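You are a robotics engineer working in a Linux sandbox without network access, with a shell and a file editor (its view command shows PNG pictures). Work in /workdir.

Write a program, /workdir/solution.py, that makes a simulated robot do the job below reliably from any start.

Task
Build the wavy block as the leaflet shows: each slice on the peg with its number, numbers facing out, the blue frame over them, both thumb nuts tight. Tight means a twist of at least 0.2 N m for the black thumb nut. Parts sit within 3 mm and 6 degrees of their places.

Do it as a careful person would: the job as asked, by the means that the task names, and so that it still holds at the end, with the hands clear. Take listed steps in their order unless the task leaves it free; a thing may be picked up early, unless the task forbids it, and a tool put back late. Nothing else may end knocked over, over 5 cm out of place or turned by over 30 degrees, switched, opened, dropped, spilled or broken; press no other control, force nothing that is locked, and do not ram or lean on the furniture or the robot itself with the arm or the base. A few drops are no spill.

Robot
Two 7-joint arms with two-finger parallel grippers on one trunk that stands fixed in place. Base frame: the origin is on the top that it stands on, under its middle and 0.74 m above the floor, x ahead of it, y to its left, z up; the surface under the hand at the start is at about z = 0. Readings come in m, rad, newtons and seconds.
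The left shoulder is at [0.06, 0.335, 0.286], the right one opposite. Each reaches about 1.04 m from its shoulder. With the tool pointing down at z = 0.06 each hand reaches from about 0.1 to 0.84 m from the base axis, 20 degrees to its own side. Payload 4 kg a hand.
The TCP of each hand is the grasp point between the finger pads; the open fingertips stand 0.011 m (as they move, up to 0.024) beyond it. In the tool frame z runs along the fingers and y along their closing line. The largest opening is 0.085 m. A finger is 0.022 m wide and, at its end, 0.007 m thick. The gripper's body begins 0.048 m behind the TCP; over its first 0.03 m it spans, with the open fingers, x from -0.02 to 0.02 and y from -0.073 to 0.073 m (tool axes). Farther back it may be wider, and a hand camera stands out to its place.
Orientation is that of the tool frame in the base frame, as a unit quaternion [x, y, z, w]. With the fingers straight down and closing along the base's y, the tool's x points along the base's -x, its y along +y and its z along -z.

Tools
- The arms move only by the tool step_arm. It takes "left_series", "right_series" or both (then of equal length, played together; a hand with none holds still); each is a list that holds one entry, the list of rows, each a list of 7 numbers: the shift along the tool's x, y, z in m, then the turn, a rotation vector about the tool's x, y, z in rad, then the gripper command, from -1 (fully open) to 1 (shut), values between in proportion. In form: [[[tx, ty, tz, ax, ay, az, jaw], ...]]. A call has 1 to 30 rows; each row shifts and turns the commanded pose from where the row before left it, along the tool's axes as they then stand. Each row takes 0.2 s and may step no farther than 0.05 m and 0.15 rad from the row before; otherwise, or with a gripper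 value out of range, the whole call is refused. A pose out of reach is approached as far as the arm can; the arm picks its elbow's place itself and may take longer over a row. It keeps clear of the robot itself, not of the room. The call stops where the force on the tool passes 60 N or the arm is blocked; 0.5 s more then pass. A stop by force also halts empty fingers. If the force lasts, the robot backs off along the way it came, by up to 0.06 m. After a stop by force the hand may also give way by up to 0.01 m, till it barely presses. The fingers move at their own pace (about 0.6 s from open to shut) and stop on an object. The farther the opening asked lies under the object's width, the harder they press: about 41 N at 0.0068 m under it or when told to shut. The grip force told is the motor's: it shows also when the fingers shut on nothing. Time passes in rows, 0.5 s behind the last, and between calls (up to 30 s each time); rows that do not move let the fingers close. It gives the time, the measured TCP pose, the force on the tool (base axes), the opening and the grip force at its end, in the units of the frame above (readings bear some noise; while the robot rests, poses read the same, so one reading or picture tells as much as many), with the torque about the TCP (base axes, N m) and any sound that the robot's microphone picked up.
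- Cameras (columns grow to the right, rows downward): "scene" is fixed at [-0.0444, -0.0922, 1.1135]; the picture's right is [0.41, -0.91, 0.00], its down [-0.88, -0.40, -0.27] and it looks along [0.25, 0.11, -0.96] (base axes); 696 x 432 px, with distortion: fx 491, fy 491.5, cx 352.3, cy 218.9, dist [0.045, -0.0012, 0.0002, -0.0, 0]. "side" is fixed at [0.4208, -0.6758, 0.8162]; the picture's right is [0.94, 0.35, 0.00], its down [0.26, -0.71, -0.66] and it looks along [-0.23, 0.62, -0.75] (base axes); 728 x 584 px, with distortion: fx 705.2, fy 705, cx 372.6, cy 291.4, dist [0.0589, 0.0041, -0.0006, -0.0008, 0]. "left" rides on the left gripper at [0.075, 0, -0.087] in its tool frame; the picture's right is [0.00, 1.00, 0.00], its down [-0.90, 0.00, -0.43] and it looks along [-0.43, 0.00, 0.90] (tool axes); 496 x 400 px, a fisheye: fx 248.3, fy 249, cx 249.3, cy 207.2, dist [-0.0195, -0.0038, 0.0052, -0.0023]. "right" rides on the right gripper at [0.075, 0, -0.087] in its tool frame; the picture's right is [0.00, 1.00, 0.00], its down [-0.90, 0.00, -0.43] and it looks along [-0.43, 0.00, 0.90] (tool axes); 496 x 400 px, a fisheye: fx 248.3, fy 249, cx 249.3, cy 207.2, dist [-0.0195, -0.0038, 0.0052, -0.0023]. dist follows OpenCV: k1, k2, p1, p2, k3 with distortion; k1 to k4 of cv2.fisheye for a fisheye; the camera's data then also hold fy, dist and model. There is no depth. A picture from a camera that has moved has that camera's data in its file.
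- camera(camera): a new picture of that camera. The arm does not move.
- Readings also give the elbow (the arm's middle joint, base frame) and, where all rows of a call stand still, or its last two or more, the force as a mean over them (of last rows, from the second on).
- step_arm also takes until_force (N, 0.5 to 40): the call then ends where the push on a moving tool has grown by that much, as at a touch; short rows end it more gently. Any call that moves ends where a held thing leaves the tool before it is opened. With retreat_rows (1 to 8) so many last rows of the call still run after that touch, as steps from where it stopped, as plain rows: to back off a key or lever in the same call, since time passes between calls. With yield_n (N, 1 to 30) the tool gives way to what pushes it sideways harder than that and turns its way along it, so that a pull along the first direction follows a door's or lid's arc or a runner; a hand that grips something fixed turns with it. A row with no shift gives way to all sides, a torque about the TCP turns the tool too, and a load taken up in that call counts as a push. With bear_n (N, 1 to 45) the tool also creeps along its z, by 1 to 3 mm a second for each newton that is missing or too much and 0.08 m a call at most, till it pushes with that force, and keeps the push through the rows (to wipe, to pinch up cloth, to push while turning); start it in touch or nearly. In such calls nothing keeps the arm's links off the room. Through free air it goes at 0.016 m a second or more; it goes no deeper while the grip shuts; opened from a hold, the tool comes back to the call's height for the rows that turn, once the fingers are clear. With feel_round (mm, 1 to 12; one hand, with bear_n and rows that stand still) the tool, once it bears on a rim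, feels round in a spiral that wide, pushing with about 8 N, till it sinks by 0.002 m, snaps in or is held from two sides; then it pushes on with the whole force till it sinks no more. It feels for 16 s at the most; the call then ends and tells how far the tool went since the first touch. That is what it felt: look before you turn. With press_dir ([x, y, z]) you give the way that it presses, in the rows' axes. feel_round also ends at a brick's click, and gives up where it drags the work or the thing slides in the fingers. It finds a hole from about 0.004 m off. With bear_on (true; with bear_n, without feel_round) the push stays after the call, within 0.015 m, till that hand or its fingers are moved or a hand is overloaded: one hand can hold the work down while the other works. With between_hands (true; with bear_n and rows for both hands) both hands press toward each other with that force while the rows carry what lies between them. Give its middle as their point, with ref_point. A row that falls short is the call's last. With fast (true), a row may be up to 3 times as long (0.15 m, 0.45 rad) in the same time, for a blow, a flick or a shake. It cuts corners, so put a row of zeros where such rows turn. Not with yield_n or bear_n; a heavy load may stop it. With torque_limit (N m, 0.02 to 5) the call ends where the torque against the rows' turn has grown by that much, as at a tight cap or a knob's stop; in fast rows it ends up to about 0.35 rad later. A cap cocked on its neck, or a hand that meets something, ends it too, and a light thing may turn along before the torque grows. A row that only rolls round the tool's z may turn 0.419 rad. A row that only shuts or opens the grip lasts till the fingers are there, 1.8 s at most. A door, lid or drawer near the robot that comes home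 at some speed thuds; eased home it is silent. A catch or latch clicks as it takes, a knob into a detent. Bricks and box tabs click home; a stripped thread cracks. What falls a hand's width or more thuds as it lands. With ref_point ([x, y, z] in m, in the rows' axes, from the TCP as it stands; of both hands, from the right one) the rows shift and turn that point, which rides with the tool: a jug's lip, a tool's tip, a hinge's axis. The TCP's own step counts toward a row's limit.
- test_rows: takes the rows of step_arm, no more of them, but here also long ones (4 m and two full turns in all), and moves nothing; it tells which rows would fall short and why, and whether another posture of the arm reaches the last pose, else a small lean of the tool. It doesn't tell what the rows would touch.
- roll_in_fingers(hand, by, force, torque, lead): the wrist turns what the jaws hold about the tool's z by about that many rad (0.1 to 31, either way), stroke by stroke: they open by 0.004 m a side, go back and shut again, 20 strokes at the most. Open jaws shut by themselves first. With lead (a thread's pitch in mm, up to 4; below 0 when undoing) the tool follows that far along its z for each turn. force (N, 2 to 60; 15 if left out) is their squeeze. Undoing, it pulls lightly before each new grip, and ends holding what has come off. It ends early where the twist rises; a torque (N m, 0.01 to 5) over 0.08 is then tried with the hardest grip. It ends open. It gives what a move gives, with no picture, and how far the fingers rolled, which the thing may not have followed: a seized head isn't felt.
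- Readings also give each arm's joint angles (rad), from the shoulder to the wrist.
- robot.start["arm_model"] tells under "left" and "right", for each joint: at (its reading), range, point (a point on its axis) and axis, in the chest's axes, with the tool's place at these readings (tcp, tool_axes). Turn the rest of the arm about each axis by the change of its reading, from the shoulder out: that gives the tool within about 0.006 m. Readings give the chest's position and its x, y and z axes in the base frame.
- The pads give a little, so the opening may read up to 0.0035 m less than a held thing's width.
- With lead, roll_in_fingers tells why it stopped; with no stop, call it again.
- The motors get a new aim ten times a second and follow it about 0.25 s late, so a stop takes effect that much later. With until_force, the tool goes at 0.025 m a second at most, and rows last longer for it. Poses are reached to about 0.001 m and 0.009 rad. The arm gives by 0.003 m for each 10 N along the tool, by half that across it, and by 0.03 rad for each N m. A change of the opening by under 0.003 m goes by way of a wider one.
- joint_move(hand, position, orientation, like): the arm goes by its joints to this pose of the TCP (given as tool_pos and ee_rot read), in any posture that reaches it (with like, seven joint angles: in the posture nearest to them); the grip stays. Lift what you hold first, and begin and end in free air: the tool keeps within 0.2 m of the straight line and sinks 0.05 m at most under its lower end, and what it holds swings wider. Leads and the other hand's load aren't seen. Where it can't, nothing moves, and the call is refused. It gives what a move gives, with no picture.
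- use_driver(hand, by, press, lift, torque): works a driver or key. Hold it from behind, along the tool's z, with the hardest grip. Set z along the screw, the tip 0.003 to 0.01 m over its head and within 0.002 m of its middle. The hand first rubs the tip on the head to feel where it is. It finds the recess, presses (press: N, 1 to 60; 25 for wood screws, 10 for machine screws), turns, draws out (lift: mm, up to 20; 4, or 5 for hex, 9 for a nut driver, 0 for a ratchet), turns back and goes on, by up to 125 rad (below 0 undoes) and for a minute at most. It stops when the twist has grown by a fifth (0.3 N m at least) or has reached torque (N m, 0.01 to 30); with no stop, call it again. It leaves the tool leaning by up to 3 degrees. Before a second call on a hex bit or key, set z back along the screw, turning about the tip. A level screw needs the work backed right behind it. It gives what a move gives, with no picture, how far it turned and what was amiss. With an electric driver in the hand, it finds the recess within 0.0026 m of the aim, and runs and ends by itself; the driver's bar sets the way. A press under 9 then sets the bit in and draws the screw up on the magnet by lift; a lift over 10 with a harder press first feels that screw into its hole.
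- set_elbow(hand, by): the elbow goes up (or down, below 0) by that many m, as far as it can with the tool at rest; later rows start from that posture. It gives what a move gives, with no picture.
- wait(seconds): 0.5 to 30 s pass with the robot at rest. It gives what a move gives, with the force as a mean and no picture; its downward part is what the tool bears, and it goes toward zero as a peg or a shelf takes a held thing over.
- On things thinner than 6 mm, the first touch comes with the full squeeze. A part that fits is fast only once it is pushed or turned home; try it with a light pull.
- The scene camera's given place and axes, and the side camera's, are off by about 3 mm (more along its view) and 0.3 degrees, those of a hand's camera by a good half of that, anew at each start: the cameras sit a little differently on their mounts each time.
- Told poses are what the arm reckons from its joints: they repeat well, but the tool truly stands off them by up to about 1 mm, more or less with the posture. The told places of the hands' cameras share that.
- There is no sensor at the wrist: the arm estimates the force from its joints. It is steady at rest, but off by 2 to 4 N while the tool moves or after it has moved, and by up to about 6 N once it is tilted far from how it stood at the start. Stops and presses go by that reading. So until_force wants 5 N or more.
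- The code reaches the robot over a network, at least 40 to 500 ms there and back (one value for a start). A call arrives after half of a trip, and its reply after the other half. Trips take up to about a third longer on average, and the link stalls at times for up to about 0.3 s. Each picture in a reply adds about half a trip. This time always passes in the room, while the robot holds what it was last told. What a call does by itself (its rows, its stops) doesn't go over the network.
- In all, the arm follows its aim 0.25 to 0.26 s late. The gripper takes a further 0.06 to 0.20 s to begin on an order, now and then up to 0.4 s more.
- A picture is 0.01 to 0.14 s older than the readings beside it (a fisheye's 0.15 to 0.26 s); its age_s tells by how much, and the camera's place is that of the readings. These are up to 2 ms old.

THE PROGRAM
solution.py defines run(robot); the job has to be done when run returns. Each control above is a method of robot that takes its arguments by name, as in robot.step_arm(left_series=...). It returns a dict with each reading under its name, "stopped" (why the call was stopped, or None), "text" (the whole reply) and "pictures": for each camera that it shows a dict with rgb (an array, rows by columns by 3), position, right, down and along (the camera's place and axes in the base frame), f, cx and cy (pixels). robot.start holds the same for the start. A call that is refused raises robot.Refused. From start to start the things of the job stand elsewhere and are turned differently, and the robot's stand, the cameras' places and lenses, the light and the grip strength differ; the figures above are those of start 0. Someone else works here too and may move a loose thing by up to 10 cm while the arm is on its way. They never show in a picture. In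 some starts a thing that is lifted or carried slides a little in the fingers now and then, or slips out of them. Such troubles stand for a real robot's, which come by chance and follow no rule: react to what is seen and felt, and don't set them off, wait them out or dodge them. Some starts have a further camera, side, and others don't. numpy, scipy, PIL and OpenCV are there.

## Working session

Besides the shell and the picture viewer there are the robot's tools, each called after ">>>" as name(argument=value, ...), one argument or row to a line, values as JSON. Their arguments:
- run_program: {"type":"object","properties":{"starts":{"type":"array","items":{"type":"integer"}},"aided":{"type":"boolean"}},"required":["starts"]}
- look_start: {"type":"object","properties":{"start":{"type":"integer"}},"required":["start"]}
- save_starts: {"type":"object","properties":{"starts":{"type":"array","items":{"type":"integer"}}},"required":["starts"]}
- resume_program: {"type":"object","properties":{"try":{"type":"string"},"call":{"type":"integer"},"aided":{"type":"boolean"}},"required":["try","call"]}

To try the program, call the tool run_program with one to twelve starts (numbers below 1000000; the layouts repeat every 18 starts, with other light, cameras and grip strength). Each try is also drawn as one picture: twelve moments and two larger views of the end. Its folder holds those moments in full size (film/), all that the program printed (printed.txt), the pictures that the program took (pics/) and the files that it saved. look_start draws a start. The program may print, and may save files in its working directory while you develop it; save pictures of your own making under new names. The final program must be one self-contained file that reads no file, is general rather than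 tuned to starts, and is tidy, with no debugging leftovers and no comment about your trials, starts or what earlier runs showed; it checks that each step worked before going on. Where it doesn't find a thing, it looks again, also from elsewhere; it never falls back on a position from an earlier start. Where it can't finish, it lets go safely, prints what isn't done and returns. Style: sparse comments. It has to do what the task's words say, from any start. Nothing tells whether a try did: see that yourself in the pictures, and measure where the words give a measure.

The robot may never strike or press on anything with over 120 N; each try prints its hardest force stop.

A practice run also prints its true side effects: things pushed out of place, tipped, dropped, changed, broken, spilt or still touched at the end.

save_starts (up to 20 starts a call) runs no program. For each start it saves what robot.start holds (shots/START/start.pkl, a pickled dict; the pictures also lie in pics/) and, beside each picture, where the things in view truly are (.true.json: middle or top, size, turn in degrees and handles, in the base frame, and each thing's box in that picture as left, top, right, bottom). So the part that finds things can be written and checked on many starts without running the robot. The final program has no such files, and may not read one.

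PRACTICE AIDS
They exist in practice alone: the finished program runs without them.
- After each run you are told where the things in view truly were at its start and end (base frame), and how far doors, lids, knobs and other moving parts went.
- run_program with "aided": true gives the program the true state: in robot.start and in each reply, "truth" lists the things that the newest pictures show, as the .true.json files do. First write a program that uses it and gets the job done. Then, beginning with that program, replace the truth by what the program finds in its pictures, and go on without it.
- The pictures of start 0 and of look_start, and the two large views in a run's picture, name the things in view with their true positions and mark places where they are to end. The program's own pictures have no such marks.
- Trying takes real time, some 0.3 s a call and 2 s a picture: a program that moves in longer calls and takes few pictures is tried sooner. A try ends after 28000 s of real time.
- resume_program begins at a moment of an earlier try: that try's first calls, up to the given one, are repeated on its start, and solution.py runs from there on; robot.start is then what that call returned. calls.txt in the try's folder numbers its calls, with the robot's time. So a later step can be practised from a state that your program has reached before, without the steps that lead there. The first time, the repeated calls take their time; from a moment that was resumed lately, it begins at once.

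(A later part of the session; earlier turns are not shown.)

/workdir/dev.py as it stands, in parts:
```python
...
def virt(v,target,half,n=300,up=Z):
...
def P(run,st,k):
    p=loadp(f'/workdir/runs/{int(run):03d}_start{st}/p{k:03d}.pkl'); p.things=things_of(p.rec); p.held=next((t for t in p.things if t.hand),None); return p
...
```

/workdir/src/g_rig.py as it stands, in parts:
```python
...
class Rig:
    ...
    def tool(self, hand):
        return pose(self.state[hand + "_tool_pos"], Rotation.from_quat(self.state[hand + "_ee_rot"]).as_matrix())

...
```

>>> resume_program(
  try="018_start41",
  call=312,
  aided=true,
)

```text
start 41: the program ran to its end; ended at 1415 s after 400 calls; force stops 0; side effects: none; picture: runs/022_start41/film.png
truly, at the start (base frame, m): block slice middle [0.195, -0.002, 0.026], turned 95.0 degrees; block slice middle [0.195, 0.109, 0.022], turned -119.0 degrees; block slice middle [0.428, -0.32, 0.029], turned -25.0 degrees; block slice middle [0.277, 0.373, 0.034], turned -70.0 degrees; block slice middle [0.264, -0.336, 0.035], turned -140.0 degrees; block slice middle [0.376, -0.203, 0.034], turned -130.0 degrees; block slice middle [0.2, 0.324, 0.029], turned -97.0 degrees; block slice middle [0.165, 0.189, 0.027], turned -20.0 degrees; blue clamp frame middle [0.417, 0.086, 0.007], turned -91.0 degrees; black thumb nut middle [0.348, 0.352, 0.008], turned 146.0 degrees; black thumb nut middle [0.238, -0.268, 0.008], turned -34.0 degrees; leaflet middle [0.588, 0.018, 0.133], turned -89.0 degrees; filament spool middle [0.605, -0.41, 0.033], turned 90.0 degrees
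truly, at the end (base frame, m): block slice middle [0.29, 0.125, 0.038], turned -90.0 degrees; block slice middle [0.29, 0.106, 0.034], turned -90.0 degrees; block slice middle [0.29, 0.088, 0.041], turned -90.0 degrees; block slice middle [0.29, 0.069, 0.046], turned -90.0 degrees; block slice middle [0.29, 0.051, 0.047], turned -90.0 degrees; block slice middle [0.29, 0.032, 0.046], turned -90.0 degrees; block slice middle [0.29, 0.014, 0.041], turned -90.0 degrees; block slice middle [0.29, -0.005, 0.039], turned -90.0 degrees; blue clamp frame middle [0.291, 0.061, 0.027], turned -90.0 degrees; black thumb nut middle [0.29, 0.174, 0.042], turned -17.0 degrees; black thumb nut middle [0.29, -0.054, 0.041], turned 118.0 degrees; leaflet middle [0.588, 0.018, 0.133], turned -89.0 degrees; filament spool middle [0.605, 0.53, 0.033], turned 90.0 degrees
EXP resumed at 312 973.1 992.8
EXP right 0.031 z 0.0667 0.0657 base -0.13 mean 0.186 by sixes [0.11 0.31 0.28 0.25 0.21 0.12 0.06 0.08 0.21] w 0.0252 0.026
EXP right 0.027 z 0.0624 0.062 base -0.12 mean 0.131 by sixes [ 0.17  0.17  0.07  0.1   0.26  0.18  0.14  0.1  -0.01] w 0.0252 0.026
EXP right 0.029 z 0.064 0.0647 base -0.08 mean 0.149 by sixes [ 0.34  0.24  0.25  0.1   0.05 -0.03  0.04  0.33  0.08] w 0.0252 0.026
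EXP right 0.033 z 0.0674 0.0678 base -0.10 mean 0.041 by sixes [-0.04 -0.03  0.05  0.11  0.05  0.1   0.09  0.08 -0.04] w 0.0252 0.026
EXP right 0.026 z 0.06 0.06 base -0.15 mean 0.238 by sixes [0.24 0.23 0.21 0.04 0.16 0.32 0.33 0.33 0.26] w 0.0252 0.026
```

```bash
cd /workdir; grep -E "^   [MW] |^EXP" runs/022_start41/log.txt | cut -c1-330; grep -h CALIBRATED runs/018_start*/log.txt | cut -c1-140
```

```text
EXP resumed at 312 973.1 992.8
EXP right 0.031 z 0.0667 0.0657 base -0.13 mean 0.186 by sixes [0.11 0.31 0.28 0.25 0.21 0.12 0.06 0.08 0.21] w 0.0252 0.026
   M 0.07 0.01 0.01 0.11 0.17 0.25 0.29 0.33 0.27 0.33 0.29 0.33 0.34 0.32 0.26 0.25 0.22 0.28 0.24 0.25 0.23 0.25 0.26 0.24 0.26 0.22 0.19 0.22 0.18 0.18 0.12 0.10 0.10 0.12 0.14 0.15 0.10 0.10 0.05 0.04 0.06 0.02 0.01 0.05 0.06 0.06 0.15 0.11 0.08 0.11 0.21 0.26 0.27 0.29
   W 25.2 25.2 25.2 25.2 25.2 25.2 25.2 25.2 25.2 25.2 25.7 25.7 25.7 25.7 25.7 25.7 25.7 25.7 25.7 26.0 26.0 26.0 26.0 26.0 26.0 26.0 26.0 26.0 26.0 26.0 26.0 26.0 26.0 26.0 26.0 25.7 25.7 25.7 25.7 25.7 25.7 25.7 25.7 25.2 25.2 25.2 25.2 25.2 25.2 25.2 25.2 25.2 25.2 25.2
EXP right 0.027 z 0.0624 0.062 base -0.12 mean 0.131 by sixes [ 0.17  0.17  0.07  0.1   0.26  0.18  0.14  0.1  -0.01] w 0.0252 0.026
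   M 0.18 0.15 0.17 0.20 0.16 0.13 0.17 0.19 0.23 0.16 0.12 0.15 0.14 0.14 0.04 0.01 0.08 0.02 0.08 0.06 0.06 0.11 0.11 0.17 0.14 0.26 0.34 0.26 0.29 0.28 0.21 0.18 0.13 0.19 0.16 0.19 0.05 0.13 0.19 0.19 0.15 0.14 0.13 0.14 0.06 0.05 0.11 0.12 0.00 0.04 -0.03 0.02 -0.04 -0.03
   W 26.0 26.0 26.0 26.0 26.0 26.0 26.0 26.0 25.7 25.7 25.7 25.7 25.7 25.7 25.7 25.7 25.2 25.2 25.2 25.2 25.2 25.2 25.2 25.2 25.2 25.2 25.2 25.7 25.7 25.7 25.7 25.7 25.7 25.7 25.7 26.0 26.0 26.0 26.0 26.0 26.0 26.0 26.0 26.0 26.0 26.0 26.0 26.0 26.0 26.0 26.0 26.0 25.7 25.7
EXP right 0.029 z 0.064 0.0647 base -0.08 mean 0.149 by sixes [ 0.34  0.24  0.25  0.1   0.05 -0.03  0.04  0.33  0.08] w 0.0252 0.026
   M 0.35 0.32 0.22 0.44 0.32 0.35 0.24 0.26 0.18 0.26 0.34 0.16 0.31 0.28 0.21 0.28 0.22 0.20 -0.10 0.10 0.15 0.14 0.10 0.16 0.02 0.11 0.04 0.06 0.02 0.05 0.00 -0.05 0.00 -0.07 0.00 -0.10 0.00 -0.09 -0.05 0.16 0.06 0.15 0.28 0.23 0.40 0.36 0.37 0.31 0.12 0.10 0.17 0.09 0.00 -0.02
   W 25.7 25.7 25.7 25.7 25.7 25.7 25.7 25.7 26.0 26.0 26.0 26.0 26.0 26.0 26.0 26.0 26.0 26.0 26.0 26.0 26.0 26.0 26.0 26.0 26.0 25.7 25.7 25.7 25.7 25.7 25.7 25.7 25.7 25.7 25.2 25.2 25.2 25.2 25.2 25.2 25.2 25.2 25.2 25.2 25.7 25.7 25.7 25.7 25.7 25.7 25.7 25.7 25.7 26.0
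EXP right 0.033 z 0.0674 0.0678 base -0.10 mean 0.041 by sixes [-0.04 -0.03  0.05  0.11  0.05  0.1   0.09  0.08 -0.04] w 0.0252 0.026
   M 0.04 -0.03 -0.16 -0.01 0.01 -0.15 -0.14 -0.04 -0.07 0.02 0.02 0.03 0.05 0.03 0.05 0.07 0.11 -0.04 0.18 0.11 0.05 0.10 0.11 0.08 0.05 0.05 0.10 0.07 -0.01 0.03 0.08 0.07 0.14 0.11 0.14 0.01 0.05 0.11 0.00 0.11 0.12 0.10 0.16 0.07 0.10 0.03 0.07 0.01 -0.10 0.04 -0.06 -0.07 0.04 -0.12
   W 25.7 25.7 25.7 25.7 25.7 25.7 25.7 25.2 25.2 25.2 25.2 25.2 25.2 25.2 25.2 25.2 25.2 25.2 25.7 25.7 25.7 25.7 25.7 25.7 25.7 25.7 26.0 26.0 26.0 26.0 26.0 26.0 26.0 26.0 26.0 26.0 26.0 26.0 26.0 26.0 26.0 26.0 26.0 25.7 25.7 25.7 25.7 25.7 25.7 25.7 25.7 25.2 25.2 25.2
EXP right 0.026 z 0.06 0.06 base -0.15 mean 0.238 by sixes [0.24 0.23 0.21 0.04 0.16 0.32 0.33 0.33 0.26] w 0.0252 0.026
   M 0.11 0.22 0.30 0.27 0.30 0.21 0.15 0.28 0.28 0.18 0.22 0.27 0.20 0.22 0.23 0.20 0.20 0.16 0.15 0.01 -0.07 0.09 0.07 -0.04 0.01 0.13 0.12 0.23 0.24 0.18 0.15 0.27 0.39 0.27 0.41 0.40 0.39 0.34 0.34 0.33 0.24 0.34 0.37 0.39 0.38 0.27 0.26 0.29 0.30 0.28 0.20 0.24 0.28 0.21
   W 26.0 26.0 26.0 26.0 26.0 26.0 26.0 26.0 26.0 26.0 26.0 26.0 26.0 26.0 26.0 26.0 25.7 25.7 25.7 25.7 25.7 25.7 25.7 25.7 25.2 25.2 25.2 25.2 25.2 25.2 25.2 25.2 25.2 25.2 25.2 25.7 25.7 25.7 25.7 25.7 25.7 25.7 25.7 26.0 26.0 26.0 26.0 26.0 26.0 26.0 26.0 26.0 26.0 26.0
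CALIBRATED left plate [289.6 -139.0 10.1 | -0.2 0.1 -90.2] mount [0.4 0.1 -0.5 | -0.0 0.1 0.0]
CALIBRATED right plate [289.8 -141.1 10.1 | -0.2 0.1 -90.1] mount [-1.1 -0.7 -1.5 | 0.0 0.0 0.0]
CALIBRATED left plate [289.9 60.5 11.5 | -0.1 0.1 -90.2] mount [0.2 -0.5 -0.4 | -0.1 0.1 0.0]
CALIBRATED right plate [290.2 59.3 11.5 | -0.1 0.1 -90.0] mount [0.9 -0.1 -1.6 | 0.0 -0.0 -0.0]
CALIBRATED left plate [240.1 9.6 11.5 | -0.2 0.2 -90.2] mount [-0.1 0.8 0.4 | -0.2 -0.0 -0.0]
CALIBRATED right plate [242.0 12.2 11.5 | -0.1 0.2 -90.0] mount [0.5 -1.9 -1.9 | -0.1 0.0 0.0]
CALIBRATED left plate [289.3 160.2 12.3 | 0.1 0.1 -90.2] mount [-0.7 1.3 0.8 | -0.0 0.0 0.0]
CALIBRATED right plate [291.0 161.0 12.2 | 0.1 0.1 -89.9] mount [-0.7 0.2 -0.9 | 0.0 0.0 0.0]
CALIBRATED left plate [289.6 59.4 9.8 | -0.1 0.0 -90.1] mount [1.9 0.2 -0.2 | -0.1 0.0 0.0]
CALIBRATED right plate [290.6 60.3 9.8 | -0.1 0.0 -90.0] mount [-0.1 0.4 2.2 | -0.0 -0.0 -0.0]
CALIBRATED left plate [290.2 -40.8 10.8 | -0.1 0.1 -90.0] mount [0.3 0.6 0.2 | -0.1 -0.0 -0.0]
CALIBRATED right plate [290.7 -39.0 10.8 | -0.1 0.1 -89.9] mount [1.1 -0.2 2.4 | -0.0 0.1 0.0]
CALIBRATED left plate [290.0 61.1 9.8 | 0.1 0.1 -90.1] mount [-0.0 -0.9 -0.7 | 0.0 -0.1 -0.0]
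CALIBRATED right plate [290.8 59.0 9.8 | 0.1 0.1 -89.9] mount [-0.5 0.4 1.8 | 0.1 0.1 0.0]
CALIBRATED left plate [290.3 -139.6 11.7 | -0.0 0.0 -90.0] mount [0.7 0.4 0.2 | -0.0 0.0 0.0]
CALIBRATED right plate [291.3 -139.6 11.7 | -0.0 0.0 -90.1] mount [0.1 0.1 -3.5 | 0.1 0.1 0.0]
CALIBRATED left plate [290.3 60.4 11.5 | -0.2 -0.1 -90.2] mount [-0.4 -0.1 -0.1 | -0.0 0.1 0.0]
CALIBRATED right plate [290.7 59.2 11.5 | -0.2 -0.0 -89.9] mount [0.8 1.3 -0.8 | 0.1 -0.0 -0.0]
CALIBRATED left plate [289.2 60.3 11.9 | -0.1 0.2 -90.1] mount [0.8 -0.1 -0.0 | -0.0 -0.0 -0.0]
CALIBRATED right plate [289.9 60.7 11.9 | -0.1 0.2 -90.2] mount [0.4 1.6 1.7 | -0.1 0.1 0.1]
CALIBRATED left plate [290.5 60.2 11.2 | -0.0 -0.0 -90.1] mount [0.5 1.0 0.5 | 0.0 0.1 0.0]
CALIBRATED right plate [289.0 60.6 11.2 | -0.0 -0.0 -90.2] mount [0.6 0.2 -1.4 | 0.0 0.0 0.0]
CALIBRATED left plate [291.0 60.5 13.2 | -0.1 0.0 -90.1] mount [-0.4 -1.6 -0.6 | -0.0 0.1 0.0]
CALIBRATED right plate [289.3 59.9 13.2 | -0.1 0.1 -89.8] mount [0.7 1.7 -4.1 | 0.0 0.0 0.0]
```

```bash
cd /workdir; cat > t40.py <<'EOF'
from dev import *
ims=[]
for st in (31,35,41):
    for f in sorted(glob.glob(f'runs/018_start{st}/p*.pkl'))[-14:]:
        k=int(f[-7:-4]); p=P(18,st,k)
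        if p.hand and p.tool[2,3]<0.05:
            n=min((t for t in p.things if t.kind=='nut'),key=lambda t:np.linalg.norm(t.middle-p.tool[:3,3]))
            im,_=virt(p,n.middle,0.022,400,p.tool[:3,0]); ims.append((255*(im/255.)**0.6).astype(np.uint8))
ims=ims[:9]; ims+=[0*ims[0]]*(9-len(ims))
cv2.imwrite('v/a.png',np.vstack([np.hstack(ims[i:i+3]) for i in (0,3,6)]))
EOF
python3 t40.py
```

```text
(no output)
```

```bash
cd /workdir; ls; wc -l src/*.py; cat build.sh; cat ed.py; cat cases.py
```

```text
ba1.pkl
ba1.py
ba2.pkl
ba2.py
build.sh
cases.py
dev.py
drops.py
e1.py
e2.py
ed.py
exp1.py
exp10.py
exp2.py
exp3.py
exp3m.py
exp4.py
exp5.py
exp6.py
exp7.py
exp8.py
exp9.py
exp_lib.py
exp_resume.py
ident.pkl
lib0.py
located.pkl
mont.py
o1.txt
o2.txt
old
pics
runs
shots
solution.py
src
src_bak1
src_bak2
src_bak3
src_bak4
src_bak5
st1.py
start0
t1.py
t10.py
t11.py
t12.py
t13.py
t13.txt
t14.py
t15.py
t16.py
t17.py
t18.py
t19.py
t2.py
t20.py
t21.py
t22.py
t23.py
t24.py
t25.py
t26.py
t27.py
t28.py
t29.py
t3.py
t30.py
t31.py
t32.py
t33.py
t34.py
t35.py
t36.py
t37.py
t38.py
t39.py
t4.py
t40.py
t5.py
t6.py
t7.py
t8.py
t9.py
v
   152 src/a_core.py
   133 src/b_arm.py
   170 src/c_shapes.py
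   205 src/d_fit.py
   116 src/e_find.py
   216 src/f_scene.py
   113 src/f_tumbled.py
   284 src/g_rig.py
   220 src/h_plan.py
   452 src/i_job.py
    91 src/z_debug.py
  2152 total
#!/bin/bash
# build.sh [final] | build.sh dev | build.sh exp file
cd /workdir
python3 - "$@" <<'PY'
import sys,glob
a=sys.argv[1:]
fs=sorted(glob.glob('src/[a-y]_*.py'))
if a[0] in('dev','exp'): fs+=['src/z_debug.py']
if a[0]=='exp': fs+=a[1:]
open('solution.py','w').write('\n\n'.join(open(f).read().rstrip('\n')+'\n' for f in fs))
PY
python3 -c "exec(open('solution.py').read())" && wc -l solution.py
def sub(f,a,b,n=1):
    f='/workdir/src/'+f if '/' not in f else f
    s=open(f).read(); assert a in s,(f,a); open(f,'w').write(s.replace(a,b) if n==0 else s.replace(a,b,n))
from t32 import *
def from_rec(run,st,k=None):
    if k is None: k=int(sorted(glob.glob(f'runs/{run:03d}_start{st}/p*.pkl'))[-1][-7:-4])
    p=P(run,st,k); sc=Scene(); sc.things=p.things; sc.table=p.rec['table']; sc.bare=p.rec['bare']
    rig=Rig(R(st%18),sc); rig.state.update(p.rec['state']); rig.mount=p.rec['mount']
    return sc,rig,Planner(rig)
def hard():
    for st in (1,4,5):
        sc,rig,pl=from_rec(13,st); yield f'13_{st}',sc,rig,pl,[t for t in sc.things if t.astray][0]
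    L=located()
    for d in D:
        if (d[0],d[2]) in ((2,61),(3,50),(7,52)):
            sc,rig,pl=from_rec(12,d[0],d[2]); t=Thing('slice',SLICES[d[5]],L[d]); t.number=d[5]; sc.things.append(t); yield f'12_{d[0]}',sc,rig,pl,t
if __name__=='__main__':
  for name,sc,rig,pl,t in hard():
    print(name,t.middle,t.number)
    hs=carrying_grasps(t,t.T)
    for h in hs:
        tool=t.T@h.pose; b=hand_balls(h.opening); pts=apply(tool,b[:,:3])
        st=(stand_distance(pts)-SELF_MARGIN-b[:,3]); rm=rig.room_distance(pts,[t])-b[:,3]
        who=min((o for o in sc.things if o is not t),key=lambda o:(box_distance(pts,o.T,o.shape.hull)-b[:,3]).min())
        print(f'   w={h.width} lean={np.degrees(h.name[2]):.0f} cam={h.name[3]:.1f} tilt={np.degrees(np.arccos(-tool[2,2])):.0f} stand {st.min()*1000:.0f}@{st.argmin()} room {rm.min()*1000:.0f}@{rm.argmin()} {who.kind}',[round(pl.reach(hand,t,t.T,h)[1],1) for hand in HANDS])
```

```bash
cd /workdir; cat src/a_core.py src/b_arm.py
```

```text
import collections
import functools
import itertools
import re

import cv2
import numpy as np
from scipy import ndimage
from scipy.optimize import linear_sum_assignment
from scipy.spatial.transform import Rotation

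HANDS = ("left", "right")
X, Y, Z = np.eye(3)
MM = 1e-3


def other_hand(hand):
    return HANDS[hand == "left"]


# ---------------------------------------------------------------- rigid motions

def turn(vector):
    return Rotation.from_rotvec(vector).as_matrix()


def pose(position=(0, 0, 0), axes=None):
    T = np.eye(4)
    T[:3, 3] = position
    if axes is not None:
        T[:3, :3] = axes
    return T


def twist(six):
    return pose(six[:3], turn(six[3:]))


def untwist(T):
    return np.r_[T[:3, 3], Rotation.from_matrix(T[:3, :3]).as_rotvec()]


def inv(T):
    return pose(-T[:3, :3].T @ T[:3, 3], T[:3, :3].T)


def apply(T, points):
    return np.asarray(points, float) @ T[:3, :3].T + T[:3, 3]


def flat(x, y, yaw, z=0.0):
    return pose((x, y, z), turn(Z * yaw))


def yaw_of(T):
    return float(np.arctan2(T[1, 0], T[0, 0]))


def raised(T, height):
    return pose(Z * height) @ T


def gap(A, B):
    six = untwist(inv(A) @ B)
    return np.linalg.norm(six[:3]), np.linalg.norm(six[3:])


def level(T):
    return abs(T[2, 2]) > 0.95


def upright(T):
    return T[2, 2] > 0.995


def within(points, bounds):
    return ((points[..., :2] > bounds[0]) & (points[..., :2] < bounds[1])).all(-1)


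def wrap(angle):
    return (angle + np.pi) % (2 * np.pi) - np.pi


def unit(v):
    return v / (np.linalg.norm(v, axis=-1, keepdims=True) + 1e-12)


def tool_down(position, yaw):
    """The tool pointing down, with its x (the camera's side) toward yaw."""
    return pose(position, turn(Z * yaw) @ np.diag([1.0, -1.0, -1.0]))


HALF_TURN = flat(0, 0, np.pi)


# ---------------------------------------------------------------- cameras

class View:
    def __init__(self, picture):
        self.rgb = np.ascontiguousarray(picture["rgb"], np.uint8)
        self.height, self.width = self.rgb.shape[:2]
        axes = np.c_[picture["right"], picture["down"], picture["along"]]
        self.told = pose(picture["position"], Rotation.from_matrix(axes).as_matrix())
        self.T = self.told
        self.focal = np.array([picture["f"], picture.get("fy", picture["f"])], float)
        self.centre = np.array([picture["cx"], picture["cy"]], float)
        self.dist = np.r_[np.ravel(picture.get("dist", [])), np.zeros(5)][:5]
        self.fisheye = picture.get("model") == "fisheye"

    @property
    def eye(self):
        return self.T[:3, 3]

    def bend(self, angle):
        k, a2 = self.dist, angle * angle
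        return angle * (1 + a2 * (k[0] + a2 * (k[1] + a2 * (k[2] + a2 * k[3]))))

    def lens(self, c):
        if self.fisheye:
            r = np.hypot(c[..., 0], c[..., 1]) + 1e-12
            angle = np.minimum(np.arctan2(r, c[..., 2]), 1.45)
            xy = c[..., :2] * (self.bend(angle) / r)[..., None]
        else:
            k1, k2, p1, p2, k3 = self.dist
            x, y = np.moveaxis(np.clip(c[..., :2] / np.maximum(c[..., 2:], 1e-3), -2, 2), -1, 0)
            r2 = x * x + y * y
            scale = 1 + r2 * (k1 + r2 * (k2 + r2 * k3))
            xy = np.stack([x * scale + 2 * p1 * x * y + p2 * (r2 + 2 * x * x),
                           y * scale + p1 * (r2 + 2 * y * y) + 2 * p2 * x * y], -1)
        return xy * self.focal + self.centre

    def project(self, points):
        return self.lens((np.asarray(points, float) - self.eye) @ self.T[:3, :3])

    def rays(self, pixels):
        pixels = np.asarray(pixels, float)
        xy = (pixels - self.centre) / self.focal
        if self.fisheye:
            r = np.linalg.norm(xy, axis=-1, keepdims=True) + 1e-12
            angle = r.copy()
            for _ in range(6):
                angle = np.minimum(angle + r - self.bend(angle), 1.45)
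            c = np.concatenate([xy / r * np.sin(angle), np.cos(angle)], -1)
        else:
            c = np.concatenate([xy, np.ones_like(xy[..., :1])], -1)
            for _ in range(8):
                c[..., :2] += (pixels - self.lens(c)) / self.focal
        return unit(c) @ self.T[:3, :3].T

    def on_level(self, pixels, height):
        d = self.rays(pixels)
        return self.eye + d * ((height - self.eye[2]) / np.minimum(d[..., 2:], -1e-3))
# ---------------------------------------------------------------- arms

CAMERA_IN_TOOL = pose((0.075, 0, -0.0876), Rotation.from_matrix(
    np.c_[[0, 1, 0], [-0.903, 0, -0.4296], [-0.4296, 0, 0.903]]).as_matrix())
WIDEST = 0.085


def finger_reach(opening):
    """How far the fingertips stand beyond the TCP."""
    return np.sqrt(0.0571 ** 2 - (opening / 2 - 0.0049) ** 2) - 0.032


def hand_balls(opening):
    """The hand as rows of x, y, z, radius in the tool frame."""
    tip, half = finger_reach(opening), opening / 2
    balls = [(0, 0, -0.068, 0.021), (0, 0, -0.112, 0.044), (0, 0, -0.165, 0.042), (0, 0, -0.215, 0.04),
             (0, 0, -0.262, 0.042), (0.081, 0, -0.099, 0.025), (0.055, 0, -0.16, 0.024)]
    for s in (-1, 1):
        for x in (-0.0075, 0, 0.0075):
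            balls += [(x, s * (half + 0.0037), tip - 0.004, 0.004), (x, s * (half + 0.0045), tip - 0.011, 0.0045)]
        for x in (-0.005, 0.005):
            balls += [(x, s * (half + 0.007), tip - 0.021, 0.007), (x, s * (half + 0.009), tip - 0.032, 0.009)]
        balls += [(0, s * (half + 0.014), tip - 0.047, 0.016), (0, s * (0.6 * half + 0.029), -0.066, 0.02),
                  (0, s * 0.025, -0.069, 0.021), (0, s * 0.045, -0.092, 0.024), (0.052, s * 0.03, -0.16, 0.022),
                  (0, s * 0.015, -0.31, 0.047)]
    return np.array(balls)


def spin(axis, angles):
    K = np.cross(np.eye(3), axis)
    angles = np.asarray(angles)[..., None, None]
    return np.eye(3) + np.sin(angles) * K + (1 - np.cos(angles)) * (K @ K)


class Arm:
    def __init__(self, model, chest):
        points, axes = np.array(model["point"], float), unit(np.array(model["axis"], float))
        tool = pose(model["tcp"], np.array(model["tool_axes"]).T)
        for i, angle in enumerate(model["at"]):
            back = pose(points[i]) @ pose(axes=turn(-axes[i] * angle)) @ pose(-points[i])
            points[i + 1:], axes[i + 1:] = apply(back, points[i + 1:]), axes[i + 1:] @ back[:3, :3].T
            tool = back @ tool
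        self.points, self.axes = points + chest, np.round(axes)
        self.signs = self.axes.sum(1)
        self.tool = pose(tool[:3, 3] + chest, np.round(tool[:3, :3]))
        self.range = np.array(model["range"], float)
        self.shoulder = self.points[1]
        self.upper = self.points[3, 2] - self.points[1, 2]
        self.fore = self.points[5, 2] - self.points[3, 2]
        self.wrist = self.tool[2, 3] - self.points[5, 2]

    def forward(self, q):
        """Tool poses and the places of the joints for rows of joint angles."""
        q = np.atleast_2d(q)
        R, t = np.tile(np.eye(3), (len(q), 1, 1)), np.zeros((len(q), 3))
        joints = []
        for i, point in enumerate(self.points):
            joints.append(R @ point + t)
            R = R @ spin(self.axes[i], q[:, i])
            t = joints[-1] - R @ point
        T = np.tile(np.eye(4), (len(q), 1, 1))
        T[:, :3, :3], T[:, :3, 3] = R @ self.tool[:3, :3], R @ self.tool[:3, 3] + t
        return T, np.stack(joints, 1)

    def inverse(self, T, swivel=0.0, flip=False):
        """Elbow-up joint angles for rows of tool poses, and how far each is inside the arm's limits."""
        T = np.reshape(T, (-1, 4, 4))
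        wrist = T[:, :3, 3] - T[:, :3, 2] * self.wrist
        aim, q = wrist - self.shoulder, np.zeros((len(T), 7))
        q[:, 2] = swivel * self.signs[2]
        for _ in range(4):
            bend = ((aim ** 2).sum(1) - self.upper ** 2 - self.fore ** 2) / (2 * self.upper * self.fore)
            q[:, 3] = np.arccos(np.clip(bend, -1, 1))
            out = self.fore * np.sin(q[:, 3])
            vx, vy, vz = out * np.cos(q[:, 2]), out * np.sin(q[:, 2]), self.upper + self.fore * np.cos(q[:, 3])
            slope = np.arccos(np.clip(aim[:, 2] / np.hypot(vx, vz), -1, 1))
            q[:, 1] = slope - np.arctan2(vx, vz)
            q[:, 0] = wrap(np.arctan2(aim[:, 1], aim[:, 0]) - np.arctan2(vy, np.hypot(vx, vz) * np.sin(slope)))
            reached, joints = self.forward(q * self.signs)
            miss = wrist - joints[:, 5]
            aim = aim + miss
        W = self.tool[:3, :3] @ reached[:, :3, :3].transpose(0, 2, 1) @ T[:, :3, :3] @ self.tool[:3, :3].T
        side = np.where(flip, -1.0, 1.0)
        q[:, 5] = side * np.arccos(np.clip(W[:, 2, 2], -1, 1))
        q[:, 4] = np.arctan2(side * W[:, 1, 2], side * W[:, 0, 2])
        q[:, 6] = np.arctan2(side * W[:, 2, 1], -side * W[:, 2, 0])
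        q = q * self.signs
        return q, np.where(np.linalg.norm(miss, axis=1) < 0.001, self.slack(q), -1.0)

    def slack(self, q):
        room = np.minimum(q - self.range[:, 0], self.range[:, 1] - q)
        return np.minimum(room.min(-1), q[..., 3] - 0.3)

    def balls(self, q, opening, load=None):
        """Centres and radii of balls that cover the forearm, the hand and its load; the upper arm's come first."""
        T, joints = self.forward(q)
        part = np.linspace(0, 1, 8)[:, None]
        upper = joints[:, 1:2] * (1 - part) + joints[:, 3:4] * part
        fore = joints[:, 3:4] * (1 - part[1:]) + joints[:, 5:6] * part[1:]
        hand = hand_balls(opening) if load is None else np.r_[hand_balls(opening), load]
        centres = hand[:, :3] @ T[:, :3, :3].transpose(0, 2, 1) + T[:, None, :3, 3]
        return np.concatenate([upper, fore, centres], 1), np.r_[np.full(8, 0.058), np.full(7, 0.05), hand[:, 3]]


UPPER_BALLS, ARM_BALLS = 8, 15


# ---------------------------------------------------------------- distances

def box_distance(points, T, boxes):
    local = (points - T[:3, 3]) @ T[:3, :3]
    out = np.abs(local[..., None, :] - boxes.mean(1)) - (boxes[:, 1] - boxes[:, 0]) / 2
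    return (np.linalg.norm(np.maximum(out, 0), axis=-1) + np.minimum(out.max(-1), 0)).min(-1)


def rod_distance(points, a, b, radius):
    way = np.subtract(b, a)
    part = np.clip((points - a) @ way / (way @ way), 0, 1)
    return np.linalg.norm(points - a - part[..., None] * way, axis=-1) - radius


def ball_distance(points, centres, radii):
    squares = (points ** 2).sum(-1)[..., None] - 2 * points @ np.swapaxes(centres, -1, -2)
    return (np.sqrt(np.maximum(squares + (centres ** 2).sum(-1)[..., None, :], 0)) - radii).min(-1)


MAST_FOOT = np.array([[(-0.115, -0.03, 0.06), (0.078, 0.03, 0.108)]])
ROBOT_RODS = [((0, 0, -0.01), (0, 0, 0.03), 0.05), ((0, 0, 0.1), (-0.15, 0, 1.0), 0.022),
              ((0.06, 0.33, 0), (0.06, 0.33, 0.286), 0.05), ((0.06, -0.33, 0), (0.06, -0.33, 0.286), 0.05)]


def stand_distance(points):
    return np.min([box_distance(points, np.eye(4), MAST_FOOT)] + [rod_distance(points, *rod) for rod in ROBOT_RODS], axis=0)
```

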